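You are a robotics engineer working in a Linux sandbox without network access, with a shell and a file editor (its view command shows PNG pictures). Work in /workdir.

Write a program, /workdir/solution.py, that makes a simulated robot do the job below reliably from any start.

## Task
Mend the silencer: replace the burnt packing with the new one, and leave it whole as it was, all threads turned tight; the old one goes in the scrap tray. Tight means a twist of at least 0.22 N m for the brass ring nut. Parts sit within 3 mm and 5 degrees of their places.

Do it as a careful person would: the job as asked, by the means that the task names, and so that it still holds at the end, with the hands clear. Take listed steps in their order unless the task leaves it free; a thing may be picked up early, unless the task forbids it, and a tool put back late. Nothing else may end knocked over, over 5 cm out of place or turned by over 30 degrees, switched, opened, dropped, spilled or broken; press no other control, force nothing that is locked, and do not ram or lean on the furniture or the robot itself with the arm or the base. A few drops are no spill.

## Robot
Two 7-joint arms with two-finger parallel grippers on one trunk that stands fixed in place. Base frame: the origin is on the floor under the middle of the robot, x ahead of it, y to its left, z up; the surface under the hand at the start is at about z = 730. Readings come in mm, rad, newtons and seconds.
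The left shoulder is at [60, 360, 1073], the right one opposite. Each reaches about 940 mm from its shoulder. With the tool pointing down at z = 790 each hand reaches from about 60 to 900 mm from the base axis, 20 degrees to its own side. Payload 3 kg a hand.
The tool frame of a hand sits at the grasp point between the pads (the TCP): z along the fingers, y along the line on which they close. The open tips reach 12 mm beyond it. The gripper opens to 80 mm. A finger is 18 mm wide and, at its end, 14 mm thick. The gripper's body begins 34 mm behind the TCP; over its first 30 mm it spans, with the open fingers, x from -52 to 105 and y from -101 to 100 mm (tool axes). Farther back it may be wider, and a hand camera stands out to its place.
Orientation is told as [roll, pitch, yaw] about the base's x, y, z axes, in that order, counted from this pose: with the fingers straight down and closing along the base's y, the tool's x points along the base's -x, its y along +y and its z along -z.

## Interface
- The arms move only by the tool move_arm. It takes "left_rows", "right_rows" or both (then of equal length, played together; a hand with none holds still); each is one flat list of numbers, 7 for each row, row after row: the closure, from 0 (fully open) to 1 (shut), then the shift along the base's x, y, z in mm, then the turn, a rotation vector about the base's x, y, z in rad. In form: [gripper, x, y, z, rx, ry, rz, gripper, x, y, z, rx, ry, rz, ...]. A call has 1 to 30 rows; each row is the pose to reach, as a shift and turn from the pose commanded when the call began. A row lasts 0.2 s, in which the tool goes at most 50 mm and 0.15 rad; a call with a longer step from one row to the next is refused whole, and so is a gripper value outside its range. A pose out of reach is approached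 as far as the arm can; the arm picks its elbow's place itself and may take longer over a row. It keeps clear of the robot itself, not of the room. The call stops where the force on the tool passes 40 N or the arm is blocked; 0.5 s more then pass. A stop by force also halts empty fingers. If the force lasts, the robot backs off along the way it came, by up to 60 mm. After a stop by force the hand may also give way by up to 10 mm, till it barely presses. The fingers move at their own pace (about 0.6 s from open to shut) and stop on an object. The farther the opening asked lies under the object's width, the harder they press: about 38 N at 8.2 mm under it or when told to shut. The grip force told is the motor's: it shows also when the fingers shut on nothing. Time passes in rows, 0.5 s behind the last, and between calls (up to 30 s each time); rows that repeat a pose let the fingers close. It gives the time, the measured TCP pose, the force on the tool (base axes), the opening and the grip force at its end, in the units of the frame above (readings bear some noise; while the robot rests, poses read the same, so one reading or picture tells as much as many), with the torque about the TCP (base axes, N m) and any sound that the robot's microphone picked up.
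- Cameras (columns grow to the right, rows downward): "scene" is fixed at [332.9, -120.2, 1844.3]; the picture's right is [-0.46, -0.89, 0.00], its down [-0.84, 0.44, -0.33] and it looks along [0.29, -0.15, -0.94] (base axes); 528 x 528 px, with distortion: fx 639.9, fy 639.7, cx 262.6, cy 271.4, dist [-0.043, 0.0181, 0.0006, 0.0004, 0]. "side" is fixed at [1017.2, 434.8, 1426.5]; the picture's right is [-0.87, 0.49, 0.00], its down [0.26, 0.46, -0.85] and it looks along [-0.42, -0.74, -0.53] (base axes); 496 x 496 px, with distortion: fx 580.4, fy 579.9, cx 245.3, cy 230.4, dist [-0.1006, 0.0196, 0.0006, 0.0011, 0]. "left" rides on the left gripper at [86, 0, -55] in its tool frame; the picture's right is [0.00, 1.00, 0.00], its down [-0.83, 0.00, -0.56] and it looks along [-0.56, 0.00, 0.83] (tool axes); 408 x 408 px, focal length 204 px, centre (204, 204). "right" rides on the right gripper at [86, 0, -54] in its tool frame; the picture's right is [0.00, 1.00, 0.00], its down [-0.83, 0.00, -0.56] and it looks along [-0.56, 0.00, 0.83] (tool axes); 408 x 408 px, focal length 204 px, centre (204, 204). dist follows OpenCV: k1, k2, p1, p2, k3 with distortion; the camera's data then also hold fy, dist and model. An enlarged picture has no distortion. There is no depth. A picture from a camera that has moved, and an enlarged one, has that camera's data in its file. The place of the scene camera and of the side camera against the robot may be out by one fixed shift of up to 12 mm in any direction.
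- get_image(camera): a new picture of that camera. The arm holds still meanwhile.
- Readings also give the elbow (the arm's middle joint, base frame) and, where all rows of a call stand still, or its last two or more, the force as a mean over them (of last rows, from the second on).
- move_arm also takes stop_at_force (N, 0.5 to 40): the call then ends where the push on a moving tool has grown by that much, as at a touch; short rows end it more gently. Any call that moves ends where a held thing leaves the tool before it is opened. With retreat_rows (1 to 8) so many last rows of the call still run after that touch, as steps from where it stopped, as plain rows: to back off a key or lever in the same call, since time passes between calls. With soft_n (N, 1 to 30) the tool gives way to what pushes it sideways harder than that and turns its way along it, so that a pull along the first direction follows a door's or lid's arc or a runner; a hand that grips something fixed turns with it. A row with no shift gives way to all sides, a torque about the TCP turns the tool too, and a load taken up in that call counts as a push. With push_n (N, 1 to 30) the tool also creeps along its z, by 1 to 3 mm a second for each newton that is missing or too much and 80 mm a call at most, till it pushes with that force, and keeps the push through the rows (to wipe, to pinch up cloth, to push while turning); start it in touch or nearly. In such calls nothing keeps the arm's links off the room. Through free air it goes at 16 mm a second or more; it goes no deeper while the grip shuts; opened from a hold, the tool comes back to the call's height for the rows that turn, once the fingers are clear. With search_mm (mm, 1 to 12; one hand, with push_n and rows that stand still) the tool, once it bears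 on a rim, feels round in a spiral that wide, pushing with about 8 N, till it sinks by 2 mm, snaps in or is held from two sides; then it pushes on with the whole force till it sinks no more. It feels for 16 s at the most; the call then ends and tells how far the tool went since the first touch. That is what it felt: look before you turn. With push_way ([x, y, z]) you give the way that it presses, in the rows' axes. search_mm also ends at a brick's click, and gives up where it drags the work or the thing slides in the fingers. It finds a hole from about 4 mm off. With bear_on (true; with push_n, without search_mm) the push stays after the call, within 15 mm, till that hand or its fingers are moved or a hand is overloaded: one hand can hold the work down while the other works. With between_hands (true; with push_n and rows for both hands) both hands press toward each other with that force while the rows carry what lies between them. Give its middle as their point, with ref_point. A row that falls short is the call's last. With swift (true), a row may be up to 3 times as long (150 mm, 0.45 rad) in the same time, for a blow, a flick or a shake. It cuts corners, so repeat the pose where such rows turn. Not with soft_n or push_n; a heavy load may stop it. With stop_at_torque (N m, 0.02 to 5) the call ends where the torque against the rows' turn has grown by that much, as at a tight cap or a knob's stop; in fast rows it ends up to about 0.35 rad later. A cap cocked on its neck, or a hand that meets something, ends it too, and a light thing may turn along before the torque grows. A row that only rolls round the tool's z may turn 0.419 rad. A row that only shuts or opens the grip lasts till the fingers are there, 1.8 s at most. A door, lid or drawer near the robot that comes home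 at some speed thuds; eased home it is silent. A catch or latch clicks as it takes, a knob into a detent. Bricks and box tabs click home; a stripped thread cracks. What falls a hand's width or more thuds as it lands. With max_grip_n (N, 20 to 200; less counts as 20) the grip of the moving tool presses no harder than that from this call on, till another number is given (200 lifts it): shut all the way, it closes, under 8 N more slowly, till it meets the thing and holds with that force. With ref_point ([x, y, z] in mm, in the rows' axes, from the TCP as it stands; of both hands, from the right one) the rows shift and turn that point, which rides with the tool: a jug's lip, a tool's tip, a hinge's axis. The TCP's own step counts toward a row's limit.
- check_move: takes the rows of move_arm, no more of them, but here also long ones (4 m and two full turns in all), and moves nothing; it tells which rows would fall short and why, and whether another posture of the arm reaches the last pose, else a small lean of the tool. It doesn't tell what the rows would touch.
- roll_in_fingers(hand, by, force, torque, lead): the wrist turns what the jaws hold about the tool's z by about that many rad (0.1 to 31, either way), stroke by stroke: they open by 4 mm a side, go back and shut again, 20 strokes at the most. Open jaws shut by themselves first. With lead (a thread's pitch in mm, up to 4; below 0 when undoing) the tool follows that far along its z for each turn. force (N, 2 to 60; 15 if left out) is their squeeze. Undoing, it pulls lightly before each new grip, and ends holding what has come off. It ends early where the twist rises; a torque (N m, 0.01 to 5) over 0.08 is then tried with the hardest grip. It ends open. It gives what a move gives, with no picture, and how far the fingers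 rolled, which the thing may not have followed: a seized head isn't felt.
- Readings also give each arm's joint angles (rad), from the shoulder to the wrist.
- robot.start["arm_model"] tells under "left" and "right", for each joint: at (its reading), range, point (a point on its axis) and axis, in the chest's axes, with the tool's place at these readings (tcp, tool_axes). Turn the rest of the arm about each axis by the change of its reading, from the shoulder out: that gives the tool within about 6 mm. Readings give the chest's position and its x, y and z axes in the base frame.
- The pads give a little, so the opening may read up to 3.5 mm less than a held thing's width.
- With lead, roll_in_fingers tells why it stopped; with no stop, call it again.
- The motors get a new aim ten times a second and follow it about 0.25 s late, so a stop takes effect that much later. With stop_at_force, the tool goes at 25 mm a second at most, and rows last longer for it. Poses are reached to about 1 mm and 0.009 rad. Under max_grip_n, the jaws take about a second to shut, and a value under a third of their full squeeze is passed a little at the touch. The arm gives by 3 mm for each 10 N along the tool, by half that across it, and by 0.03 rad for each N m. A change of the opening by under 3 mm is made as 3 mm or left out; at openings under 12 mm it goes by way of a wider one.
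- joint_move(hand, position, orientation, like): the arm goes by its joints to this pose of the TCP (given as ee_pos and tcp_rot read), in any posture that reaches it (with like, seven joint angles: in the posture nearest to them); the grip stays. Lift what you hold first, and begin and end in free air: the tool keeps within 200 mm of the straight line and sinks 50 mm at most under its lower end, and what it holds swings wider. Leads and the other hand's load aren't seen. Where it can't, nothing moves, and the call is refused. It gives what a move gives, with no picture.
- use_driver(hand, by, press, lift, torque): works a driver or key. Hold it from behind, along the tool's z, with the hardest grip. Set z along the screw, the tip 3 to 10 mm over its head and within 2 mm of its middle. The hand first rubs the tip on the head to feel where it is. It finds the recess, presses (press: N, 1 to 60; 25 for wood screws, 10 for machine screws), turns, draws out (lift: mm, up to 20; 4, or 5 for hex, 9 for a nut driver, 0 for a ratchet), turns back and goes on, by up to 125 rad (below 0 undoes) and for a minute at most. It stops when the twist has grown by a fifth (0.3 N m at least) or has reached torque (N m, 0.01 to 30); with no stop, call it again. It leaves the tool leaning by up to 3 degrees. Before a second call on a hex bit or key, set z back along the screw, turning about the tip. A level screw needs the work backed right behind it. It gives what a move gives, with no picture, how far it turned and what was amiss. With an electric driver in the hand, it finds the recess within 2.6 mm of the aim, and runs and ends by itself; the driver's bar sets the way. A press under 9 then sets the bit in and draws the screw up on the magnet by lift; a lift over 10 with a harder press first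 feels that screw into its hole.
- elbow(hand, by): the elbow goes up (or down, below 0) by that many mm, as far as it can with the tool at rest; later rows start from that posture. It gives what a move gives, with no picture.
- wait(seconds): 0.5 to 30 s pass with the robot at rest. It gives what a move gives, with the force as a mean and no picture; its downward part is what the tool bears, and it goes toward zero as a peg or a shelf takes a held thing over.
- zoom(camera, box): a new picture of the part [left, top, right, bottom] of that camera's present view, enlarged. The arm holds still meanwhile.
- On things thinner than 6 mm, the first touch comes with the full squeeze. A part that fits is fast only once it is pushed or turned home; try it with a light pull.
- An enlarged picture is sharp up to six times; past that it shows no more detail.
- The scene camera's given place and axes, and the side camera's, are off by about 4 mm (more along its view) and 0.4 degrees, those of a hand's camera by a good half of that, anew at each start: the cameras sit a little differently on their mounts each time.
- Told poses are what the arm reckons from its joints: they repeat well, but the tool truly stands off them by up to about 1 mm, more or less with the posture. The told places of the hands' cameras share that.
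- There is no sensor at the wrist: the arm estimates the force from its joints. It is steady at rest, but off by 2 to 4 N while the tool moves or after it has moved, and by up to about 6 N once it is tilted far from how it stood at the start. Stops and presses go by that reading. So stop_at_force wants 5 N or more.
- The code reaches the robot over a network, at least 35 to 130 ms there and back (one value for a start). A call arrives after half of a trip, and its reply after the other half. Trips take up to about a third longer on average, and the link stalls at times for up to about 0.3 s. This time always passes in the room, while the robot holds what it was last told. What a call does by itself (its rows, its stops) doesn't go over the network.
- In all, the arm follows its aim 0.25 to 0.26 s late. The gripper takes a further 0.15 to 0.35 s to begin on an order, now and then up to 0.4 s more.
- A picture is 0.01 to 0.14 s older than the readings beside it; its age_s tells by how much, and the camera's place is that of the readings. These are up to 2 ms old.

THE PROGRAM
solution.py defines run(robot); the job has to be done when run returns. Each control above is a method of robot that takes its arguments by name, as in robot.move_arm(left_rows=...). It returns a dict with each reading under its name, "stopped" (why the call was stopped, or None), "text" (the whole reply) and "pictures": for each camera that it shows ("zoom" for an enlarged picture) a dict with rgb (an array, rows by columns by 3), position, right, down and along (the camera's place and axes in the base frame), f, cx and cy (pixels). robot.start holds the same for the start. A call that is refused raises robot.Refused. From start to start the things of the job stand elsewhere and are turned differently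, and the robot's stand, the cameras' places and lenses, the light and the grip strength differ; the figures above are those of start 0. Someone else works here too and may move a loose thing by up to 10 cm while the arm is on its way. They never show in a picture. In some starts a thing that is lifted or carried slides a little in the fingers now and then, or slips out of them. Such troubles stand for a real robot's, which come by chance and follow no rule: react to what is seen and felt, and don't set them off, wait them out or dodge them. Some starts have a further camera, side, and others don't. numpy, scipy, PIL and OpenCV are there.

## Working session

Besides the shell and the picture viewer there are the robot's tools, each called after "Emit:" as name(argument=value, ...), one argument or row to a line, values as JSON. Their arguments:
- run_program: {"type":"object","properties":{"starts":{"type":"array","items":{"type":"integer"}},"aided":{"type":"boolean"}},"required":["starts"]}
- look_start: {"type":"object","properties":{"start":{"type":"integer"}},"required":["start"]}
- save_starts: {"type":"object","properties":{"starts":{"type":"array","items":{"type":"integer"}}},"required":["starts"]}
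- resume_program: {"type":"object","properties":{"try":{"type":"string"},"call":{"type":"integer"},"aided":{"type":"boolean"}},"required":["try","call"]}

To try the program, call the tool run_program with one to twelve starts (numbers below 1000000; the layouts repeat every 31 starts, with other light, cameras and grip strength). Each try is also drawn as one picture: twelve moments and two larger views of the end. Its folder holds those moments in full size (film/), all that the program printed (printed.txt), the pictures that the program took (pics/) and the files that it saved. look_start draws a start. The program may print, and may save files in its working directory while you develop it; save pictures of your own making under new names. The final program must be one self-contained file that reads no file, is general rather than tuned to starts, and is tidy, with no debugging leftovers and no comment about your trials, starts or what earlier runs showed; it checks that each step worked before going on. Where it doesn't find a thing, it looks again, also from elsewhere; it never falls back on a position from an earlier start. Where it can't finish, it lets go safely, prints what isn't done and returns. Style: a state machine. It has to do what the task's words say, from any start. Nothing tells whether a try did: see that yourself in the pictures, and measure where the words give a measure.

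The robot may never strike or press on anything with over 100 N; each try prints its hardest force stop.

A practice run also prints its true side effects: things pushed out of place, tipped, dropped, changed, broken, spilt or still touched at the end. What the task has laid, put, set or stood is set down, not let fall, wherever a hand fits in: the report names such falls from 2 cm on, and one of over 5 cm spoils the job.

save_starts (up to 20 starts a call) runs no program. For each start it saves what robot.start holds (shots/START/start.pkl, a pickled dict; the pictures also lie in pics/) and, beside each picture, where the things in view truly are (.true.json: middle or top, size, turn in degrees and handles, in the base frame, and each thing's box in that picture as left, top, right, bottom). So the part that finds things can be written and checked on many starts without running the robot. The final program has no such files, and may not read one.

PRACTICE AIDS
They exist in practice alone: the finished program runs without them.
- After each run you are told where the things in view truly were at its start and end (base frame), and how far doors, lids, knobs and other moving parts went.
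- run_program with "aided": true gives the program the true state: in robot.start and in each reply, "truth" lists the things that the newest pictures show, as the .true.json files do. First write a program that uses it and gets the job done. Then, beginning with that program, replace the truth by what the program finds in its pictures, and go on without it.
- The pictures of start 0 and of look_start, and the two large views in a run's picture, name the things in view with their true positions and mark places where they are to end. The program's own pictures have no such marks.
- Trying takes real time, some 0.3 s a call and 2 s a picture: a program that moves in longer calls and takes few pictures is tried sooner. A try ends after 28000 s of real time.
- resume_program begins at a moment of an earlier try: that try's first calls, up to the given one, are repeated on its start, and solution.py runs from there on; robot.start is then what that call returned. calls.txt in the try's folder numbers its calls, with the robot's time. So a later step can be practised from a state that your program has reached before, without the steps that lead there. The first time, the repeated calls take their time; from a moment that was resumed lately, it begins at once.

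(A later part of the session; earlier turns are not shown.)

```bash
cd /workdir/dev; wc -l src/*.py; cat build.sh; cat src/0*.py src/10_geometry.py src/20_view.py
```

```text
  215 src/10_geometry.py
  272 src/20_view.py
  273 src/30_bench.py
  236 src/40_arm.py
  187 src/50_grips.py
   96 src/55_scout.py
  462 src/60_job.py
 1741 total
#!/bin/bash
# build.sh         -> final program;  build.sh dev [config.py] -> with the harness
cd /workdir; cat dev/src/*.py > solution.py
if [ "$1" = dev ]; then cat dev/harness.py >> solution.py; [ -n "$2" ] && cat dev/$2 >> solution.py; fi
python3 -m py_compile solution.py && wc -l solution.py; rm -rf __pycache__
"""Repack the silencer: nut, cap, sleeve and burnt packing off; new packing, sleeve, cap, nut on.

Lengths are in mm and angles in rad, in the base frame unless said otherwise. The file goes from
the shapes of the things over seeing, the map of the bench, the arm and the choice of grips to
the state machine that does the job.
"""
import collections
import itertools
import math
from dataclasses import dataclass, field

import cv2
import numpy as np
from scipy import ndimage
from scipy.spatial.transform import Rotation, Slerp

UP = np.array([0.0, 0.0, 1.0])


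def unit(v):
    v = np.asarray(v, float)
    return v / np.maximum(np.linalg.norm(v, axis=-1, keepdims=True), 1e-9)


def turn(rotvec):
    return Rotation.from_rotvec(rotvec).as_matrix()


def rotvec_of(matrix):
    return Rotation.from_matrix(matrix).as_rotvec()


def turn_between(a, b):
    """The least rotation that takes direction a to direction b."""
    axis = np.cross(a, b)
    size = np.linalg.norm(axis)
    return turn((axis / size if size > 1e-9 else np.eye(3)[0]) * math.atan2(size, np.dot(a, b)))


def heading(angle):
    """The level direction(s) at these angles from the base's x."""
    return np.stack([np.cos(angle), np.sin(angle), np.zeros_like(angle)], -1)


def at_height(p, z):
    return np.array([p[0], p[1], z], float)


def flat_distance(a, b):
    return np.linalg.norm(np.asarray(a)[..., :2] - np.asarray(b)[..., :2], axis=-1)


def wrap(angle, middle=0.0):
    return (angle - middle + math.pi) % (2 * math.pi) + middle - math.pi


# ---------------------------------------------------------------------------------------------
# The things. All parts are round, so a pose is a centre and an axis.
# ---------------------------------------------------------------------------------------------

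SIDE, TOP, BOTTOM = (1.0, 0.0), (0.0, 1.0), (0.0, -1.0)
CONE, UNDER_BAND = (0.27, 0.96), (0.96, -0.27)


@dataclass(frozen=True)
class Shape:
    """A body of revolution; heights count from its centre, along its axis.

    wall: from where to where it has its full radius.
    rings: its edges as (radius, height, faces); a ring shows where one of its faces, each given
    by its normal (outward, upward), looks toward the camera.
    """
    name: str
    tint: str
    radius: float
    length: float
    bore: float
    wall: tuple
    rings: tuple
    reversible: bool = True


def pipe(name, tint, radius, length, bore, chamfer, funnel):
    """A pipe whose ends are alike; chamfer and funnel are its outer and inner bevels."""
    h = length / 2
    rings = []
    for sign, end in ((1, TOP), (-1, BOTTOM)):
        bevel = (0.707, 0.707 * sign)
        rings += [(radius, sign * (h - chamfer), (SIDE, bevel if chamfer else end)),
                  (bore + funnel, sign * h, (end,))]
        if chamfer:
            rings.append((radius - chamfer, sign * h, (end, bevel)))
        if funnel:
            rings.append((bore, sign * (h - funnel), ((-0.707, 0.707 * sign),)))
    return Shape(name, tint, radius, length, bore, (chamfer - h, h - chamfer), tuple(rings))


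NUT = pipe("ring nut", "yellow", 17.9, 14.0, 10.2, 1.0, 0.0)
SLEEVE = pipe("sleeve", "steel", 28.5, 130.0, 26.5, 0.0, 0.8)
NEW = pipe("new packing", "white", 25.1, 112.0, 11.5, 1.1, 1.5)
OLD = pipe("burnt packing", "black", 25.1, 112.0, 11.5, 1.1, 1.5)
CAP = Shape("end cap", "blue", 28.5, 22.0, 11.0, (-3.0, 6.0),
            ((28.5, 6.0, (SIDE, CONE)), (28.5, -3.0, (SIDE, BOTTOM)), (11.0, 11.0, (TOP,)),
             (25.8, -9.3, (UNDER_BAND, BOTTOM)), (11.0, -11.0, (BOTTOM,))), reversible=False)

BENCH_LEVEL = 730.0  # roughly; the silencer's measured height gives it exactly

# The silencer's core tube stands on a plate. Heights count from the bench.
SEAT = {OLD: 101.0, NEW: 101.0, SLEEVE: 102.0, CAP: 170.0, NUT: 188.0}
MENDED = [NEW, SLEEVE, CAP, NUT]
TUBE_RADIUS, TUBE_TOP = 11.0, 196.0
PLATE_RADIUS, PLATE_FACE, PLATE_TOP = 66.0, 10.0, 16.0
COLLAR_RADIUS, COLLAR_TOP = 29.0, 45.0
PITCH, THREAD_LENGTH = 1.5, 6.0
TRAY_LENGTH, TRAY_WIDTH, TRAY_RIM, TRAY_FLOOR = 160.0, 110.0, 35.0, 4.0


@dataclass
class Pose:
    centre: np.ndarray
    axis: np.ndarray = field(default_factory=UP.copy)

    @property
    def lean(self):
        """The angle between the axis and the vertical, whichever end is up."""
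        return math.acos(min(1.0, abs(self.axis[2])))

    def moved(self, rotation, shift):
        return Pose(rotation @ self.centre + shift, rotation @ self.axis)

    def differs(self, other, shift, angle):
        return bool(np.linalg.norm(self.centre - other.centre) > shift or self.axis @ other.axis < math.cos(angle))


def half_height(shape, axes):
    """How far a shape with its axis along axes (..., 3) reaches above or below its centre."""
    rise = np.minimum(np.abs(axes[..., 2]), 1.0)
    return shape.length / 2 * rise + shape.radius * np.sqrt(1 - rise ** 2)


def spine(shape, pose):
    """Points on a shape's axis that come within its radius of all of it, seen from above."""
    span = pose.axis * max(shape.length / 2 - shape.radius / 2, 0)
    return np.linspace(pose.centre - span, pose.centre + span, 5)


def facing(centres, axes, eye):
    """The eye's distance from and height along each axis, and two directions across the axis,
    the first toward the eye."""
    offset = eye - centres
    up = np.sum(offset * axes, -1)
    across = offset - up[:, None] * axes + 1e-6
    toward = unit(across)
    return np.linalg.norm(across, axis=-1), up, toward, np.cross(axes, toward)


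def outline(shape, centres, axes, eye, spacing):
    """The edges of a shape in N poses as seen from eye: points, tangents and which face the eye."""
    far, up, e1, e2 = facing(centres, axes, eye)
    points, tangents, shown = [], [], []
    for radius, height, faces in shape.rings:
        count = max(8, int(2 * math.pi * radius / spacing))
        angle = (np.arange(count) + 0.5) * 2 * math.pi / count
        cos, sin = np.cos(angle)[None, :, None], np.sin(angle)[None, :, None]
        out = cos * e1[:, None] + sin * e2[:, None]
        points.append(centres[:, None] + radius * out + height * axes[:, None])
        tangents.append(cos * e2[:, None] - sin * e1[:, None])
        toward = far[:, None] * cos[..., 0] - radius, (up - height)[:, None]
        shown.append(np.any([a * toward[0] + b * toward[1] > 0.04 * np.hypot(*toward)
                             for a, b in faces], axis=0))
    low, high = shape.wall
    count = max(1, int((high - low) / spacing))
    heights = low + (np.arange(count) + 0.5) * (high - low) / count
    cos = np.minimum(shape.radius / far, 1.0)[:, None]
    for sign in (1, -1):
        foot = centres + shape.radius * (cos * e1 + sign * np.sqrt(1 - cos ** 2) * e2)
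        points.append(foot[:, None] + heights[None, :, None] * axes[:, None])
        tangents.append(np.repeat(axes[:, None], count, 1))
        shown.append(np.repeat(cos < 0.98, count, 1))
    return np.concatenate(points, 1), np.concatenate(tangents, 1), np.concatenate(shown, 1)


def skin(shape, centres, axes, eye):
    """Points (N, M, 3) that the eye sees in the shape's own colour: on its wall and near end."""
    _, up, e1, e2 = facing(centres, axes, eye)
    spots = [(0.85 * shape.radius, angle, np.full(len(up), height))
             for angle in (-0.8, 0.0, 0.8) for height in np.linspace(*shape.wall, 6)[1:-1]]
    if shape.radius - shape.bore > 5:
        spots += [((shape.radius + shape.bore) / 2, angle, np.sign(up) * 0.45 * shape.length)
                  for angle in np.arange(8) * math.pi / 4]
    return np.stack([centres + radius * (math.cos(angle) * e1 + math.sin(angle) * e2)
                     + height[:, None] * axes for radius, angle, height in spots], 1)


def behind_box(points, eye, low, high):
    """Whether a box hides the points from the eye."""
    ray = points - eye
    ray = np.where(np.abs(ray) < 1e-9, 1e-9, ray)
    a, b = (np.asarray(low) - eye) / ray, (np.asarray(high) - eye) / ray
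    enter, leave = np.minimum(a, b).max(-1), np.maximum(a, b).min(-1)
    return (enter < leave) & (enter < 1) & (leave > 0)


def behind_post(points, eye, post):
    """Whether an upright cylinder (x, y, radius, foot, top) hides the points from the eye."""
    x, y, radius, foot, top = post
    ray, start = points - eye, eye[:2] - (x, y)
    a = np.maximum(np.sum(ray[..., :2] ** 2, -1), 1e-9)
    b = ray[..., :2] @ start
    root = np.sqrt(np.maximum(b * b - a * (start @ start - radius ** 2), 0))
    rise = np.where(np.abs(ray[..., 2]) < 1e-9, 1e-9, ray[..., 2])
    c, d = (foot - eye[2]) / rise, (top - eye[2]) / rise
    enter = np.maximum((-b - root) / a, np.minimum(c, d))
    leave = np.minimum((-b + root) / a, np.maximum(c, d))
    return (enter < leave) & (enter < 0.999) & (leave > 0)


# ---------------------------------------------------------------------------------------------
# Seeing
# ---------------------------------------------------------------------------------------------

# Tones are (brightness, red over green, blue over green) on a log scale. A tint is the range of
# tones that a thing has, counted from the tone of the bench in the same camera.
TINTS = {
    "bench": ((-1.2, -0.08, -0.08), (1.0, 0.058, 0.058)),
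    "blue": ((-1.5, -1.0, 0.28), (1.5, 0.03, 1.5)),
    "yellow": ((-1.2, 0.10, -2.0), (1.5, 0.46, -0.22)),
    "red": ((-1.5, 0.42, -0.10), (1.5, 2.0, 0.30)),
    "white": ((-0.1, 0.085, -0.08), (2.0, 0.24, 0.12)),
    "black": ((-2.5, 0.13, -0.10), (-0.3, 0.36, 0.20)),
    "steel": ((-0.7, -0.02, 0.03), (0.7, 0.30, 0.17)),
}
TINT_SOFTNESS = np.array([0.3, 0.04, 0.04])
USUAL_BENCH_TONE = np.array([4.45, -0.14, -0.16])


class View:
    """A picture with its camera. hand: (TCP, tool axes, opening) if the camera rides on one."""

    def __init__(self, picture, hand=None, mount=np.zeros(6), bench_tone=USUAL_BENCH_TONE):
        rgb = np.asarray(picture["rgb"], np.float32)
        self.size = np.array(rgb.shape[1::-1])
        self.focal = np.array([picture["f"], picture.get("fy", picture["f"])], float)
        self.middle = np.array([picture["cx"], picture["cy"]], float) - 0.5
        self.dist = picture.get("dist")
        self.hand = hand
        axes = np.array([picture[k] for k in ("right", "down", "along")], float).T
        self.told = np.array(picture["position"], float), Rotation.from_matrix(axes).as_matrix()
        self.set_mount(mount)
        red, green, blue = np.moveaxis(np.log(rgb + 14), -1, 0)
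        self.tones = np.dstack([(red + green + blue) / 3, 0.9 * (red - green), 0.9 * (blue - green)])
        self.smooth = cv2.GaussianBlur(self.tones, (0, 0), 1.2)
        self.bench_tone = bench_tone

    def find_bench_tone(self):
        """The tone of the green that lies before the robot; None if too little of it shows."""
        x, y = np.mgrid[450:950:8, -650:650:8].reshape(2, -1)
        points = np.column_stack([x, y, np.full(len(x), BENCH_LEVEL)])
        pixels = self.project(points)
        tones = sample(self.smooth, pixels)[self.shows(points, pixels)]
        tones = tones[(np.abs(tones[:, 1] - tones[:, 2]) < 0.3) & (tones[:, 1] + tones[:, 2] < -0.15)]
        if len(tones) < 200:
            return None
        green = tones[:, 1] + tones[:, 2]
        return np.median(tones[green < np.percentile(green, 20) + 0.07], 0)

    def set_mount(self, mount):
        """Correct the told camera by a shift and a turn, in tool axes for a hand camera."""
        tool = np.eye(3) if self.hand is None else self.hand[1]
        self.eye = self.told[0] + tool @ mount[:3]
        self.axes = turn(tool @ mount[3:]) @ self.told[1]

    def project(self, points):
        local = (points - self.eye) @ self.axes
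        xy = local[..., :2] / np.maximum(local[..., 2:], 1.0)
        if self.dist is not None:
            k1, k2, p1, p2 = self.dist[:4]
            x, y = np.clip(xy[..., 0], -1, 1), np.clip(xy[..., 1], -1, 1)
            r2 = x * x + y * y
            gain = 1 + k1 * r2 + k2 * r2 * r2
            xy = np.stack([x * gain + 2 * p1 * x * y + p2 * (r2 + 2 * x * x),
                           y * gain + 2 * p2 * x * y + p1 * (r2 + 2 * y * y)], -1)
        return xy * self.focal + self.middle

    def scale_at(self, point):
        """Pixels per mm."""
        return self.focal[0] / max((point - self.eye) @ self.axes[:, 2], 20.0)

    def shows(self, points, pixels, posts=()):
        """Whether points are in the picture and hidden neither by the hand nor by the posts."""
        shown = np.all((pixels > 2) & (pixels < self.size - 3), -1)
        shown &= (points - self.eye) @ self.axes[:, 2] > 15
        if self.hand is not None:
            tcp, tool, opening = self.hand
            local, eye = (points - tcp) @ tool, (self.eye - tcp) @ tool
            local[..., 1] = np.abs(local[..., 1])
            half = opening / 2
            for low, high in (((-10, half - 1.5, -12), (10, half + 16, 13)),
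                              ((-12, half + 2, -40), (12, half + 30, -6)),
                              ((-60, -110, -120), (22, 110, -33))):
                shown &= ~behind_box(local, eye, low, high)
        for post in posts:
            shown &= ~behind_post(points, self.eye, post)
        return shown

    def edges(self, shape, centres, axes, spacing, posts=()):
        """Outline points, their pixels, the edges' normals in the picture, and which show."""
        points, tangents, shown = outline(shape, centres, axes, self.eye, spacing)
        pixels = self.project(points)
        along = unit(self.project(points + 0.2 * tangents) - pixels)
        normals = np.stack([-along[..., 1], along[..., 0]], -1)
        return points, pixels, normals, shown & self.shows(points, pixels, posts)

    def tint(self, name, points, posts=(), hidden=0.0):
        """How well the picture has this tint (0 to 1) where it shows the points."""
        pixels = self.project(points)
        low, high = TINTS[name]
        tones = sample(self.smooth, pixels) - self.bench_tone
        inside = np.clip(np.minimum(tones - low, high - tones) / TINT_SOFTNESS + 0.5, 0, 1).min(-1)
        return np.where(self.shows(points, pixels, posts), inside, hidden)

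    def tint_share(self, shape, centres, axes, posts=()):
        """For N poses, the share of what shows of the shape that has its tint."""
        tint = self.tint(shape.tint, skin(shape, centres, axes, self.eye), posts, np.nan)
        return np.nansum(tint, 1) / np.maximum(np.sum(~np.isnan(tint), 1), 0.4 * tint.shape[1])

    def edge_share(self, shape, centres, axes, posts=()):
        """For N poses, roughly the share of the outline that lies on edges."""
        _, pixels, normals, shown = self.edges(shape, centres, axes, shape.radius / 2.5, posts)
        across = sample(self.smooth, pixels + normals) - sample(self.smooth, pixels - normals)
        along = normals[..., ::-1] * (1, -1)
        along = sample(self.smooth, pixels + along) - sample(self.smooth, pixels - along)
        across, along = (np.linalg.norm(d * (1, 2, 2), axis=-1) for d in (across, along))
        strength = np.maximum(across - along, 0) / (across + 0.06)
        return np.sum(strength * shown, 1) / np.maximum(shown.sum(1), 0.3 * shown.shape[1])


def sample(image, pixels):
    """The image's values at pixel positions (..., 2)."""
    flat = pixels.reshape(-1, 2).astype(np.float32)
    flat = np.vstack([flat, np.zeros((-len(flat) % 1024, 2), np.float32)]).reshape(-1, 1024, 2)
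    values = cv2.remap(image, flat, None, cv2.INTER_LINEAR, borderMode=cv2.BORDER_REPLICATE)
    count = pixels.size // 2
    return values.reshape(-1, *image.shape[2:])[:count].reshape(pixels.shape[:-1] + image.shape[2:])


STRIP = 48


def edge_strips(view, shape, pose, reach, posts):
    """Edge strength on a strip across each outline point, and how a change of the pose
    (shift, turn) or of the camera's mount (shift, turn) moves the point along its strip."""
    scale = view.scale_at(pose.centre)
    points, pixels, normals, shown = (
        a[0] for a in view.edges(shape, pose.centre[None], pose.axis[None], 2.0, posts))
    points, pixels, normals = points[shown], pixels[shown], normals[shown]
    if not len(points):
        return np.zeros((0, 2 * STRIP + 1)), np.zeros((0, 12)), 1.0
    step = max(0.5, reach * scale / STRIP)
    across = np.arange(-STRIP, STRIP + 1)[None, :, None, None] * step
    along = np.linspace(-1, 1, 7)[None, None, :, None] * max(2.0, 0.9 * scale)
    tangents = normals[:, ::-1] * (1, -1)
    grid = pixels[:, None, None] + across * normals[:, None, None] + along * tangents[:, None, None]
    blur = max(1.0, 1.1 / step)
    slope = ndimage.gaussian_filter1d(sample(view.tones, grid).mean(2), blur, axis=1, order=1)
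    strength = np.linalg.norm(slope, axis=-1) * blur
    strength /= strength + 2.5 * np.median(strength) + 0.004
    gradient = np.stack([np.sum((view.project(points + 0.1 * e) - pixels) * normals, -1)
                         for e in np.eye(3)], -1) * 10 / step
    tool = np.eye(3) if view.hand is None else view.hand[1]
    motion = np.hstack([gradient, np.cross(points - pose.centre, gradient),
                        -gradient @ tool, -np.cross(points - view.eye, gradient) @ tool])
    return strength, motion, step


def read_strips(strength, offsets):
    """Strip values at offsets (K, M) from the strips' middles."""
    where = np.clip(offsets + STRIP, 0, 2 * STRIP - 1e-3)
    index = where.astype(int)
    rows = np.arange(len(strength))
    return strength[rows, index] + (where - index) * (strength[rows, index + 1] - strength[rows, index])


def spread(shift, tilt=0.0, axes=np.eye(3), mount=(0,) * 6):
    """The doubt about a pose, as rows of (shift, turn, mount shift, mount turn)."""
    rows = np.zeros((12, 12))
    rows[:3, :3] = (axes * shift).T
    rows[3:6, 3:6] = (axes * tilt).T
    rows[6:, 6:] = np.diag(mount)
    return rows[np.abs(rows).sum(1) > 0]


@dataclass
class Fit:
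    pose: Pose
    support: float
    count: int
    mount: np.ndarray


def fit(sights, pose, doubt, mount=None):
    """Lay outlines on the edges of the pictures.

    sights: (view, shape, the shape's height over pose.centre, posts that may hide it).
    Fit.support is the share of the outline that lies on an edge.
    """
    random = np.random.default_rng(0)
    mount = np.zeros(6) if mount is None else mount.copy()
    total = np.zeros(len(doubt))
    lever = max(shape.length / 2 + abs(height) for _, shape, height, _ in sights)
    wide = 2.5 * max(np.linalg.norm(doubt * np.repeat([1, lever, 1, 150], 3), axis=1))
    support, count = 0.0, 0
    for reach, width in ((wide + 2, 1.0), (wide / 3 + 1.5, 0.25), (1.5, 0.0), (1.5, 0.0)):
        strips = []
        for view, shape, height, posts in sights:
            part = Pose(pose.centre + height * pose.axis, pose.axis)
            strength, motion, _ = edge_strips(view, shape, part, reach, posts)
            motion[:, 3:6] += np.cross(height * pose.axis, motion[:, :3])
            strips.append((strength, motion))
        strength = np.vstack([s for s, _ in strips])
        motion = np.vstack([m for _, m in strips]) @ doubt.T
        count = len(strength)
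        if count < 12:
            return Fit(pose, 0.0, count, mount)
        if width:
            best = search_strips(strength, motion, total, width, random)
        else:
            best, support = settle_strips(strength, motion, total)
        total += best
        change = best @ doubt
        pose = Pose(pose.centre + change[:3], turn(change[3:6]) @ pose.axis)
        if doubt[:, 6:].any():
            mount += change[6:]
            for view, *_ in sights:
                view.set_mount(mount)
    return Fit(pose, support, count, mount)


def search_strips(strength, motion, total, width, random):
    """The change, in units of the doubt, that puts most of the outline on edges."""
    strength = strength - ndimage.gaussian_filter1d(strength, 8, axis=1)
    trials = random.normal(size=(1500, len(total))) * width
    trials[0] = 0
    for blur in (3.0, 2.2, 1.5, 1.0, 0.7, 0.5):
        smooth = ndimage.gaussian_filter1d(strength, blur, axis=1)
        scores = read_strips(smooth, trials @ motion.T).mean(1) - 0.001 * np.sum((trials + total) ** 2, 1)
        elite = trials[np.argsort(-scores)[:30]]
        stiffness = motion.T @ motion / len(motion) / blur ** 2 + np.eye(len(total)) / (0.4 * width) ** 2
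        noise = random.normal(size=(690, len(total))) @ np.linalg.cholesky(np.linalg.inv(stiffness)).T
        trials = np.vstack([elite, np.tile(elite, (23, 1)) + noise])
    return elite[0]


def settle_strips(strength, motion, total):
    """Least squares on each strip's nearest edge; also gives the share of points that have one."""
    left, middle, right = strength[:, :-2], strength[:, 1:-1], strength[:, 2:]
    peak = (middle > left) & (middle >= right) & (middle > 0.42)
    places = np.arange(1 - STRIP, STRIP) + (right - left) / np.maximum(2 * (2 * middle - left - right), 1e-6)
    rows = np.arange(len(strength))
    change = np.zeros(len(total))
    for width in (3.5, 2.5, 2.0, 2.0):
        misses = places - (motion @ change)[:, None]
        weights = peak * middle ** 2 * np.exp(-0.5 * np.minimum(misses / width, 8) ** 2)
        nearest = weights.argmax(1)
        weighted = motion * weights[rows, nearest, None] / 8
        change = np.linalg.solve(weighted.T @ motion + np.eye(len(total)),
                                 weighted.T @ places[rows, nearest] - total)
    return change, float(np.mean(peak[rows, nearest] & (np.abs(misses[rows, nearest]) < 3)))


def likely_poses(view, shape, centres, axes, posts=(), turned=2.0):
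    """The best few of many poses, by tint and edges. Two of them are at the same place only if
    their axes are turned against each other by more than this angle."""
    tint = np.concatenate([view.tint_share(shape, centres[i:i + 20000], axes[i:i + 20000], posts)
                           for i in range(0, len(centres), 20000)] or [[]])
    keep = np.argsort(-tint)[:min(12000, np.sum(tint > 0.3))]
    if not len(keep):
        return []
    centres, axes = centres[keep], axes[keep]
    scores = tint[keep] * view.edge_share(shape, centres, axes, posts)
    found = []
    while len(found) < 4 and scores.max() > 0.1:
        best = scores.argmax()
        found.append(Pose(centres[best], axes[best]))
        scores[(flat_distance(centres, centres[best]) < 0.6 * shape.radius)
               & (np.abs(axes @ axes[best]) > math.cos(turned))] = 0
    return foundcat: 'src/0*.py': No such file or directory
```

```bash
cd /workdir/dev; cat src/30_bench.py src/40_arm.py
```

```text
# ---------------------------------------------------------------------------------------------
# The bench: where it is bare, what stands on it, and how high the hand has to stay above it
# ---------------------------------------------------------------------------------------------

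TUBE, TRAY, BENCH = "tube", "tray", "bench"  # where a part may go
CELL = 3.0
CORNER = np.array([150.0, -900.0])
CELLS = np.stack(np.meshgrid(np.arange(CORNER[0], 1200, CELL), np.arange(CORNER[1], 900, CELL),
                             indexing="ij"), -1)
LOW_CLUTTER, TALL_CLUTTER, CLUTTER_SLOPE = 60.0, 300.0, 4.0


def lookup(grid, points):
    """A grid's values under points (..., 2 or 3)."""
    index = ((points[..., :2] - CORNER) / CELL + 0.5).astype(np.int32)
    return grid[np.clip(index[..., 0], 0, grid.shape[0] - 1), np.clip(index[..., 1], 0, grid.shape[1] - 1)]


def distance_to(mask):
    return ndimage.distance_transform_edt(~mask) * CELL


def near_segment(a, b, radius):
    """The cells within radius of the line from a to b."""
    a, span = np.asarray(a)[:2], np.asarray(b)[:2] - np.asarray(a)[:2]
    share = np.clip((CELLS - a) @ span / max(span @ span, 1e-9), 0, 1)
    return flat_distance(CELLS, a + share[..., None] * span) < radius


@dataclass
class Tray:
    centre: np.ndarray
    along: np.ndarray

    def depth_of(self, points):
        """How far inside the rim points lie."""
        offset = points[..., :2] - self.centre[:2]
        return np.minimum(TRAY_LENGTH / 2 - np.abs(offset @ self.along[:2]),
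                          TRAY_WIDTH / 2 - np.abs(offset @ np.cross(UP, self.along)[:2]))


class Bench:
    def __init__(self):
        self.level = BENCH_LEVEL
        self.foot = None  # where the tube's axis meets the bench
        self.tray = None
        self.stack = [OLD, SLEEVE, CAP, NUT]  # what is on the tube, from the bottom up
        self.poses = {}
        self.green = np.zeros(CELLS.shape[:2], bool)  # seen as bare bench
        self.known = self.green.copy()  # bare, or under the silencer, the tray or a part
        self.inland = np.zeros(CELLS.shape[:2])  # the distance from the bench's edge
        self.from_plate = None
        self.clutter = np.full(CELLS.shape[:2], TALL_CLUTTER, np.float32)

    def set_foot(self, foot):
        self.foot, self.level = foot, foot[2]
        self.poses.update({part: self.seat(part) for part in self.stack})

    def seat(self, part):
        return Pose(self.foot + SEAT[part] * UP)

    def on_tube(self, pose):
        return bool(flat_distance(pose.centre, self.foot) < 15)

    def seated(self, part):
        """Whether a part of the stack is where it belongs; the nut may be anywhere on its thread."""
        pose = self.poses[part]
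        above = pose.centre[2] - self.level - SEAT[part]
        return (above < 2.2 + THREAD_LENGTH * (part is NUT) and pose.lean < 0.07
                and (part.reversible or pose.axis[2] > 0))

    def note(self, part, pose):
        """Enter where a part is; None if that isn't known."""
        self.poses.pop(part, None)
        if part in self.stack:
            self.stack.remove(part)
        if pose is not None:
            self.poses[part] = pose
            if self.on_tube(pose):
                self.stack.append(part)
                self.stack.sort(key=lambda p: self.poses[p].centre[2] + p.length / 2)

    def in_tray(self, part):
        pose = self.poses.get(part)
        return (pose is not None and part not in self.stack and self.tray.depth_of(pose.centre) > 20
                and pose.centre[2] - half_height(part, pose.axis) < self.level + TRAY_FLOOR + 8)

    def posts(self, but):
        """The upright things that may hide a part from a camera."""
        posts = [(*self.foot[:2], TUBE_RADIUS - 0.5, self.level, self.level + TUBE_TOP),
                 (*self.foot[:2], 24.0, self.level, self.level + COLLAR_TOP)]
        for part, pose in self.poses.items():
            nested = but is not None and SLEEVE in (part, but) and {part, but} & {OLD, NEW} and part in self.stack
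            if part is not but and pose.lean < 0.3 and not nested:
                low, high = pose.centre[2] + np.array(part.wall)
                posts.append((*pose.centre[:2], part.radius - 0.5, low, high))
        return posts

    def places(self, step, around=None, within=math.inf):
        """A grid of points on the bench's plane."""
        x, y = np.mgrid[300:1150:step, -850:850:step].reshape(2, -1)
        points = np.column_stack([x, y, np.full(len(x), self.level)])
        return points if around is None else points[flat_distance(points, around) < within]

    def likely_feet(self, view):
        """Where a view seems to show the silencer: nut over cap over sleeve over a red plate."""
        feet = self.places(3)
        feet = feet[view.tint("yellow", feet + (14, 0, TUBE_TOP)) > 0.3]
        axes = np.tile(UP, (len(feet), 1))
        ring = heading(np.arange(16) * math.pi / 8)

        def share(tint, radius, height):
            return view.tint(tint, feet[:, None] + radius * ring + height * UP).mean(1)

        wall = skin(SLEEVE, feet + SEAT[SLEEVE] * UP, axes, view.eye)
        scores = (share("yellow", 14, TUBE_TOP) * share("blue", 24, SEAT[CAP] + 6)
                  * share("red", 40, 8) * (share("bench", 80, 0) + 0.05)
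                  * (1 - view.tint("red", wall).mean(1)) * (1 - view.tint("blue", wall).mean(1)))
        found = []
        while len(found) < 3 and len(feet) and scores.max() > 0.01:
            found.append(feet[scores.argmax()])
            scores[flat_distance(feet, found[-1]) < 40] = 0
        return found

    def likely_poses(self, view, part, around=None, leaning=False):
        """Where a view seems to show a part that is on the tube or stands or lies on the bench,
        or else one that leans on something; anywhere, or only around a place."""
        places = self.places(4 if part is NUT else 5, around, math.inf if around is None else 45)
        free = (lookup(self.inland, places) > 0) & (flat_distance(places, self.foot) > part.radius + 15)
        for other, pose in self.poses.items():
            if other is not part and other not in self.stack:
                free &= flat_distance(places, pose.centre) > other.radius
        places = places[free]
        places[:, 2] += (PLATE_FACE * (lookup(self.from_plate, places) == 0)
                         + TRAY_FLOOR * (self.tray.depth_of(places) > 0))
        ring = heading(np.arange(24) * math.pi / 12)
        if leaning:
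            axes = np.vstack([math.cos(lean) * UP + math.sin(lean) * ring for lean in np.arange(1, 6) * 0.26])
        else:
            axes = np.vstack([UP, ring[:12]])
        if not part.reversible:
            axes = np.vstack([axes, -axes])
        posts = self.posts(part)
        rim = 0.7 * part.radius * heading(np.arange(3) * 2.1)
        threaded = self.foot + np.outer(np.arange(SEAT[part], TUBE_TOP + part.length / 2 + 3, 2), UP)
        centres = []
        for axis in axes:
            resting = places + half_height(part, axis) * UP
            centres.append(np.vstack([resting[view.tint(part.tint, resting[:, None] + rim, posts).max(1) > 0.3],
                                      threaded[:len(threaded) * int(abs(axis[2]) > 0.8)]]))
        axes = np.repeat(axes, [len(c) for c in centres], 0)
        return likely_poses(view, part, np.vstack(centres), axes, posts, 2.0 if around is None else 0.4)

    def find_tray(self, view, posts=()):
        """Look for a yellow rectangle of the tray's size; whether there was one."""
        points = np.dstack([CELLS, np.full(CELLS.shape[:2], self.level + 0.8 * TRAY_RIM)])
        evidence = (2 * view.tint("yellow", points, posts, hidden=0.5) - 1).astype(np.float32)
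        offsets = np.moveaxis(np.mgrid[-38:39, -38:39], 0, -1) * CELL
        best, tray = 0.0, None
        for along in heading(np.radians(np.arange(0, 180, 3))):
            depth = Tray(np.zeros(3), along).depth_of(offsets)
            inside, around = depth > 0, (depth < 0) & (depth > -12)
            kernel = (inside / inside.sum() - around / around.sum()).astype(np.float32)
            match = cv2.filter2D(evidence, -1, kernel)
            if match.max() > best:
                best = match.max()
                tray = Tray(at_height(CELLS.reshape(-1, 2)[match.argmax()], self.level), along)
        if best > 1.0:
            self.tray = tray
        return best > 1.0

    def chart(self, views):
        """Note where the views show bare bench, and bound the height of everything else."""
        points = np.dstack([CELLS, np.full(CELLS.shape[:2], self.level)])
        for view in views:
            steep = view.eye[2] - self.level > 0.6 * flat_distance(points, view.eye)
            self.green |= ndimage.binary_opening(steep & (view.tint("bench", points) > 0.5), iterations=2)
        from_tube = flat_distance(CELLS, self.foot)
        self.from_plate = distance_to((from_tube < PLATE_RADIUS) & ~self.green | (from_tube < 40))
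        known = self.known | self.green | (from_tube < PLATE_RADIUS + 8)
        if self.tray is not None:
            known |= self.tray.depth_of(CELLS) > -10
        for part, pose in self.poses.items():
            known |= near_segment(*spine(part, pose)[[0, -1]], part.radius + 8)
        labels, _ = ndimage.label(distance_to(distance_to(known) > 7) > 7)
        known = labels == lookup(labels, self.foot)
        self.inland = distance_to(~ndimage.binary_fill_holes(distance_to(distance_to(known) > 45) > 45))
        self.known |= known

        # Between the robot and the bench's front edge there is only air.
        bearing = np.round(np.degrees(np.arctan2(CELLS[..., 1], CELLS[..., 0]))).astype(int) + 90
        reach = np.linalg.norm(CELLS, axis=-1)
        edge = np.full(181, np.inf)
        np.minimum.at(edge, bearing[known], reach[known])
        depth = distance_to(known | (reach < np.where(np.isinf(edge), 0, edge)[bearing] + CELL))
        wide = distance_to(depth > 45) < 60
        self.clutter = np.minimum(CLUTTER_SLOPE * depth, np.where(wide, TALL_CLUTTER, LOW_CLUTTER))
        self.clutter = self.clutter.astype(np.float32)

    def heights(self, margin, but=None, tube_margin=None):
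        """The top of what stands within margin of each cell, leaving one part out."""
        size = 2 * round(margin / CELL) + 1
        grid = cv2.dilate(self.clutter, cv2.getStructuringElement(cv2.MORPH_ELLIPSE, (size, size)))
        if self.tray is not None:
            depth = self.tray.depth_of(CELLS)
            grid[(depth > -margin) & (grid < TRAY_FLOOR)] = TRAY_FLOOR
            grid[(np.abs(depth - 2) < margin + 4) & (grid < TRAY_RIM)] = TRAY_RIM
        grid[(self.from_plate <= margin) & (grid < PLATE_TOP)] = PLATE_TOP
        tube_margin = margin if tube_margin is None else tube_margin
        blocks = [(self.foot, self.foot, COLLAR_RADIUS + tube_margin, COLLAR_TOP),
                  (self.foot, self.foot, TUBE_RADIUS + tube_margin, TUBE_TOP)]
        for part, pose in self.poses.items():
            if part is not but:
                blocks.append((*spine(part, pose)[[0, -1]],
                               part.radius + (tube_margin if part in self.stack else margin),
                               pose.centre[2] + half_height(part, pose.axis) - self.level))
        for a, b, radius, top in blocks:
            grid[near_segment(a, b, radius) & (grid < top)] = top
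        return grid + self.level

    def parking_places(self, part, shoulder):
        """(place, cost) of the best few bare places for a part: near the silencer, in easy reach
        and with nothing below the way there, but away from the bench's edges and from whatever
        the hand could knock."""
        heights = self.heights(0, part) - self.level
        places = self.places(12, self.foot, 400)
        rooms = distance_to(heights > 1)
        room, from_tall = lookup(rooms, places), lookup(distance_to(heights > 70), places)
        inland, reach = lookup(self.inland, places), flat_distance(places, shoulder)
        ways = np.linspace(self.foot, places, 20)
        crossed = (lookup(rooms, ways) < part.radius + 10) & (lookup(self.from_plate, ways) > part.radius + 10)
        costs = (0.1 * flat_distance(places, self.foot) + 0.3 * np.maximum(130 - inland, 0)
                 + 0.5 * np.maximum(125 - from_tall, 0) + 0.6 * np.maximum(part.radius + 55 - room, 0)
                 + 0.3 * np.maximum(reach - 740, 0) + 0.3 * np.maximum(480 - reach, 0)
                 + 4 * np.sum(crossed, 0))
        costs[(inland < 55) | (room < part.radius + 12)] = np.inf
        found = []
        while len(found) < 4 and np.isfinite(costs.min()):
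            found.append((places[costs.argmin()], costs.min()))
            costs[flat_distance(places, found[-1][0]) < 45] = np.inf
        return found

    def tray_places(self, part):
        """(place, cost) of the free places on the tray's floor."""
        room = distance_to(self.heights(0, part) > self.level + TRAY_FLOOR + 1)
        places = [(self.tray.centre + shift * self.tray.along + TRAY_FLOOR * UP, abs(shift))
                  for shift in (0, -28, 28)]
        return [(place, cost) for place, cost in places if lookup(room, place) > part.radius + 5]

    def ways_out(self, part):
        """Level shifts, the best first, that meet nothing and leave a part with more room."""
        pose = self.poses[part]
        bottom = pose.centre[2] - half_height(part, pose.axis)
        rooms = np.minimum(distance_to(self.heights(0, part) > bottom + 9), self.inland)
        shifts = heading(np.arange(24) * math.pi / 12)[:, None] * np.arange(0, 95, 5.0)[:, None]
        room = lookup(rooms, shifts[:, :, None] + spine(part, pose)).min(-1)
        free = np.minimum.accumulate(room, 1) > min(room[0, 0], part.radius) - CELL
        gains = np.where(free, np.minimum(room, 80) - room[0, 0] - 0.1 * np.linalg.norm(shifts, axis=-1), 0)
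        return [shifts[way, gains[way].argmax()] for way in np.argsort(-gains.max(1)) if gains[way].max() > 4]

    def goal_poses(self, part, goal, shoulder):
        """(pose, cost) pairs for a part at a goal. The cap may have to go there upside down."""
        if goal == TUBE:
            places = [(self.seat(part).centre + THREAD_LENGTH * (part is NUT) * UP, 0.0)]
        else:
            places = self.tray_places(part) if goal == TRAY else self.parking_places(part, shoulder)
            places = [(place + part.length / 2 * UP, cost) for place, cost in places]
        poses = [(Pose(centre), cost) for centre, cost in places]
        if not part.reversible:
            poses += [(Pose(centre + 3.5 * (goal == TUBE) * UP, -UP), cost + 500) for centre, cost in places]
        return poses


# ---------------------------------------------------------------------------------------------
# The arm and its cameras
# ---------------------------------------------------------------------------------------------

FINGERS_DOWN = np.diag([-1.0, 1.0, -1.0])
FULL_OPENING, FINGER_TIP = 80.0, 12.0
UPPER_ARM, FOREARM, FOREARM_KINK, WRIST_BACK, WRIST_ASIDE = 326.6, 392.8, 0.21, 207.0, 88.0
BRISK, STEADY, SLOW = 40.0, 20.0, 2.5  # mm a row


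class Setback(Exception):
    """A step didn't work; the job goes on from what is known."""


def tool_at(bearing, tilt=0.0):
    """Fingers down, the camera on the robot's side, then tilted to point along the bearing."""
    return turn(bearing * UP) @ turn([0, -tilt, 0]) @ FINGERS_DOWN


class Arm:
    def __init__(self, robot, side):
        self.robot, self.side = robot, side
        model = robot.start["arm_model"][side]
        self.shoulder = np.add(robot.start["chest position"], model["point"][1])
        self.roll_sign = np.sign(np.dot(model["axis"][6], np.array(model["tool_axes"])[:, 2]))
        self.roll_range = np.array(model["range"][6])
        self.resting_place = np.array([330.0, math.copysign(200, self.shoulder[1]), 1180.0])
        self.read(robot.start)
        self.closure = 1 - min(self.opening / FULL_OPENING, 1.0)
        self.camera = Camera(robot, side, self)

    def read(self, reply, aim=None):
        """Take the readings. aim: the commanded pose, where that isn't the measured one."""
        self.tcp = np.array(reply[f"{self.side}_ee_pos"], float)
        self.tool = Rotation.from_euler("xyz", reply[f"{self.side}_tcp_rot"]).as_matrix() @ FINGERS_DOWN
        self.opening = reply[f"{self.side}_width"]
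        self.roll = reply[f"{self.side}_joint angles"][6]
        self.stopped = reply["stopped"]
        self.aim = (self.tcp, self.tool) if aim is None or self.stopped else aim

    def bearing(self, point):
        return math.atan2(point[1] - self.shoulder[1], point[0] - self.shoulder[0])

    def posture(self, tcps, tools):
        """For tool poses, with the elbow up: the distance from shoulder to wrist, the wrist's
        bend (below 0 is backward), how far the tool points out of the arm's plane, and joint 7."""
        fingers = tools[..., 2]
        back = tcps - WRIST_BACK * fingers - self.shoulder
        wrist = back
        for _ in range(3):
            span = np.linalg.norm(wrist, axis=-1)
            out = unit(wrist * (1, 1, 0))
            normal = np.cross(UP, out)
            cos = (FOREARM ** 2 + span ** 2 - UPPER_ARM ** 2) / (2 * FOREARM * span)
            pitch = np.arcsin(wrist[..., 2] / span) - np.arccos(np.clip(cos, -1, 1)) - FOREARM_KINK
            forearm = np.cos(pitch)[..., None] * out + np.sin(pitch)[..., None] * UP
            along = np.sum(forearm * fingers, -1)
            aside = unit(forearm - along[..., None] * fingers + 0.6 * np.cross(fingers, normal))
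            wrist = back - WRIST_ASIDE * aside
        bend = np.arctan2(np.sum(np.cross(forearm, fingers) * normal, -1), along)
        roll = np.arctan2(np.sum(aside * tools[..., 1], -1), -np.sum(aside * tools[..., 0], -1))
        return (np.linalg.norm(wrist, axis=-1), bend, np.abs(np.sum(fingers * normal, -1)),
                wrap(self.roll_sign * roll, self.roll_range.mean()))

    def strain(self, tcps, tools):
        """How awkward tool poses are for the arm; infinite where they look out of reach."""
        span, bend, aside, roll = self.posture(tcps, tools)
        spare = np.minimum(roll - self.roll_range[0], self.roll_range[1] - roll)
        strain = (0.5 * np.maximum(span - 650, 0) + 0.3 * np.maximum(380 - span, 0) + 10 * aside
                  + 40 * np.maximum(-bend - aside, 0) + 3 * np.abs(roll) + 20 * np.maximum(0.7 - spare, 0))
        return np.where((span < 708) & (span > 250) & (spare > 0.2), strain, np.inf)

    def sweep(self, tcp, tool, count):
        """Poses from here to there, turning the way that joint 7 allows. Where both poses have
        the same side up, so have all between them."""
        shares = np.linspace(0, 1, count)[:, None]
        tcps = self.tcp + shares * (tcp - self.tcp)
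        pivot = self.tool[2] if self.tool[2] @ tool[2] > 0.9 else UP
        tip = rotvec_of(turn_between(self.tool @ pivot, tool @ pivot))
        twist = rotvec_of((turn(tip) @ self.tool).T @ tool) @ pivot
        ways = [turn(shares * tip) @ self.tool @ turn(shares * angle * pivot)
                for angle in (twist, twist - math.copysign(2 * math.pi, twist))]
        rolls = self.posture(tcps, ways[0])[3]
        ends = np.unwrap(np.append(self.roll, rolls))[-1]
        return tcps, ways[int(abs(ends - rolls[-1]) > 1)]

    def rows(self, poses):
        """The rows for poses (TCP, tool axes); their turns may run on past half a turn."""
        rows, last = [], np.zeros(3)
        for tcp, tool in poses:
            rotvec = rotvec_of(tool @ self.aim[1].T)
            last = min(rotvec, rotvec - 2 * math.pi * unit(rotvec), key=lambda v: np.linalg.norm(v - last))
            rows += [float(value) for value in (self.closure, *(tcp - self.aim[0]), *last)]
        return rows

    def reaches(self, tcp, tool, rise):
        """Whether the arm can go to rise mm above a pose, and down to it."""
        poses = list(zip(*self.sweep(tcp + rise * UP, tool, 12)))[1:] + [(tcp, tool)]
        try:
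            return "fall short" not in self.robot.check_move(**{f"{self.side}_rows": self.rows(poses)})["text"]
        except self.robot.Refused:
            return False

    def play(self, poses, **options):
        """One row for each pose (TCP, tool axes); whether they ran without a stop."""
        self.read(self.robot.move_arm(**{f"{self.side}_rows": self.rows(poses)}, **options), poses[-1])
        return not self.stopped

    def follow(self, stops, step, **options):
        """Go through poses at step mm a row, and come to rest; whether nothing stopped the arm."""
        corners = [self.aim] + list(stops)
        tcps = np.array([tcp for tcp, _ in corners])
        tools = Rotation.from_matrix([tool for _, tool in corners])
        turns = (tools[1:] * tools[:-1].inv()).magnitude()
        lengths = np.maximum(np.linalg.norm(np.diff(tcps, axis=0), axis=1) / step,
                             turns / min(0.13, 0.005 * step))
        times = np.append(0, np.cumsum(lengths + 1e-6))
        ticks = np.linspace(0, times[-1], math.ceil(times[-1]) + 1)[1:]
        poses = list(zip(np.column_stack([np.interp(ticks, times, column) for column in tcps.T]),
                         Slerp(times, tools)(ticks).as_matrix())) + 2 * corners[-1:]
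        return all(self.play(poses[first:first + 30], **options) for first in range(0, len(poses), 30))

    def move(self, stops, step=BRISK):
        """Go through poses in free air."""
        if not self.follow(stops, step):
            raise Setback(f"the arm was stopped: {self.stopped}")

    def rise(self, height):
        self.move([(self.aim[0] + height * UP, self.aim[1])], STEADY / 2)

    def glide(self, tcp, tool):
        """Go straight to a pose, high over the bench."""
        self.move(list(zip(*self.sweep(tcp, tool, 12))))

    def glances(self):
        """Views of what lies before the robot, taken from close to it."""
        for bearing in (-0.6, 0.0, 0.6):
            self.glide(self.resting_place + (120, 0, 0), tool_at(bearing))
            yield self.camera.look()

    def settle(self, tcp, tool):
        """Go to a pose close by, as exactly as the arm can."""
        for _ in range(3):
            self.move([(tcp, tool)], STEADY / 2)
            if flat_distance(tcp, self.tcp) < 0.9 and np.linalg.norm(rotvec_of(tool @ self.tool.T)) < 0.01:
                return
            self.aim = self.tcp, self.tool
        if np.linalg.norm(tcp - self.tcp) > 2.5:
            raise Setback("the arm doesn't get where it should")

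    def slide(self, z, force, step=SLOW):
        """Go straight up or down to this height; whether something stopped the tool on the way."""
        tcp, tool = self.aim
        if self.follow([(at_height(tcp, z), tool)], step, stop_at_force=force):
            return False
        if "row's line" in self.stopped:
            self.aim = at_height(tcp, self.tcp[2]), tool
        return True

    def lower(self, z, step=SLOW):
        """Go down to this height unless something is in the way; whether the tool got there."""
        return any(not self.slide(z, force, step) or self.tcp[2] < z + 1.5 for force in (7.0, 10.0))

    def feel_down(self):
        """Feel round for the opening that the held part has missed."""
        self.play([self.aim], push_n=8.0, search_mm=4.0, push_way=[0, 0, -1])
        self.aim = self.tcp, self.tool

    def rub(self, shift):
        """Move level while pressing down lightly."""
        tcp, tool = self.aim
        shares = np.clip(np.arange(-3, 27) / max(np.linalg.norm(shift) / 4, 1), 0, 1)
        self.play([(tcp + share * shift, tool) for share in shares], push_n=7.0, push_way=[0, 0, -1])
        self.aim = self.tcp, self.tool

    def set_jaws(self, opening):
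        self.closure = 1 - min(opening / FULL_OPENING, 1.0)
        self.play([self.aim], max_grip_n=GRIP_FORCE)

    def holds(self, part):
        return self.closure > 0.99 and abs(self.opening - 2 * part.radius) < 5

    def wound_up(self, point, way):
        """The tool's axes over a point from which half a turn and more about its z, one way (1) or the
        other (-1), keeps joint 7 near the middle of its range, so that the elbow stays put."""
        return tool_at(self.bearing(point) - self.roll_sign * self.roll_range.mean() + way * 1.8)

    def twist(self, by, force, **options):
        """Roll the ring nut in the fingers, following its thread."""
        self.read(self.robot.roll_in_fingers(hand=self.side, by=by, force=force,
                                             lead=math.copysign(PITCH, by), **options))
        self.closure = 1.0 if self.opening < 2 * NUT.radius + 2 else 1 - self.opening / FULL_OPENING
        return self.stopped or ""

    def wait(self, seconds):
        self.read(self.robot.wait(seconds=seconds), self.aim)

    def raise_elbow(self):
        self.read(self.robot.elbow(hand=self.side, by=150))


class Camera:
    def __init__(self, robot, name, arm=None):
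        self.robot, self.name, self.arm = robot, name, arm
        self.mount = np.zeros(6)
        self.bench_tone = None
        self.first = self.view_of(robot.start["pictures"][name])

    def view_of(self, picture):
        hand = self.arm and (self.arm.tcp, self.arm.tool, self.arm.opening)
        return View(picture, hand, self.mount, USUAL_BENCH_TONE if self.bench_tone is None else self.bench_tone)

    def look(self):
        view = self.view_of(self.robot.get_image(camera=self.name)["pictures"][self.name])
        if self.bench_tone is None:
            self.bench_tone = view.find_bench_tone()
            if self.bench_tone is not None:
                view.bench_tone = self.bench_tone
        return view

    def look_at(self, shape, pose, slack):
        """An enlarged view of a shape, with slack mm of room around it."""
        ring = (shape.radius + slack) * heading(np.arange(12) * math.pi / 6)
        reach = (shape.length / 2 + slack) * UP
        points = np.vstack([ring + reach, ring - reach]) @ turn_between(UP, pose.axis).T + pose.centre
        if self.arm:
            tcp, tool, _ = self.first.hand
            points = (points - self.arm.tcp) @ self.arm.tool @ tool.T + tcp
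        size = self.first.size
        pixels = np.clip(self.first.project(points), 0, size)
        half = np.clip(np.ptp(pixels, axis=0).max(), size.min() / 4, size.min()) / 2
        middle = np.clip((pixels.min(0) + pixels.max(0)) / 2, half, size - half)
        box = [int(round(v)) for v in (*(middle - half), *(middle + half))]
        return self.view_of(self.robot.zoom(camera=self.name, box=box)["pictures"]["zoom"])
```

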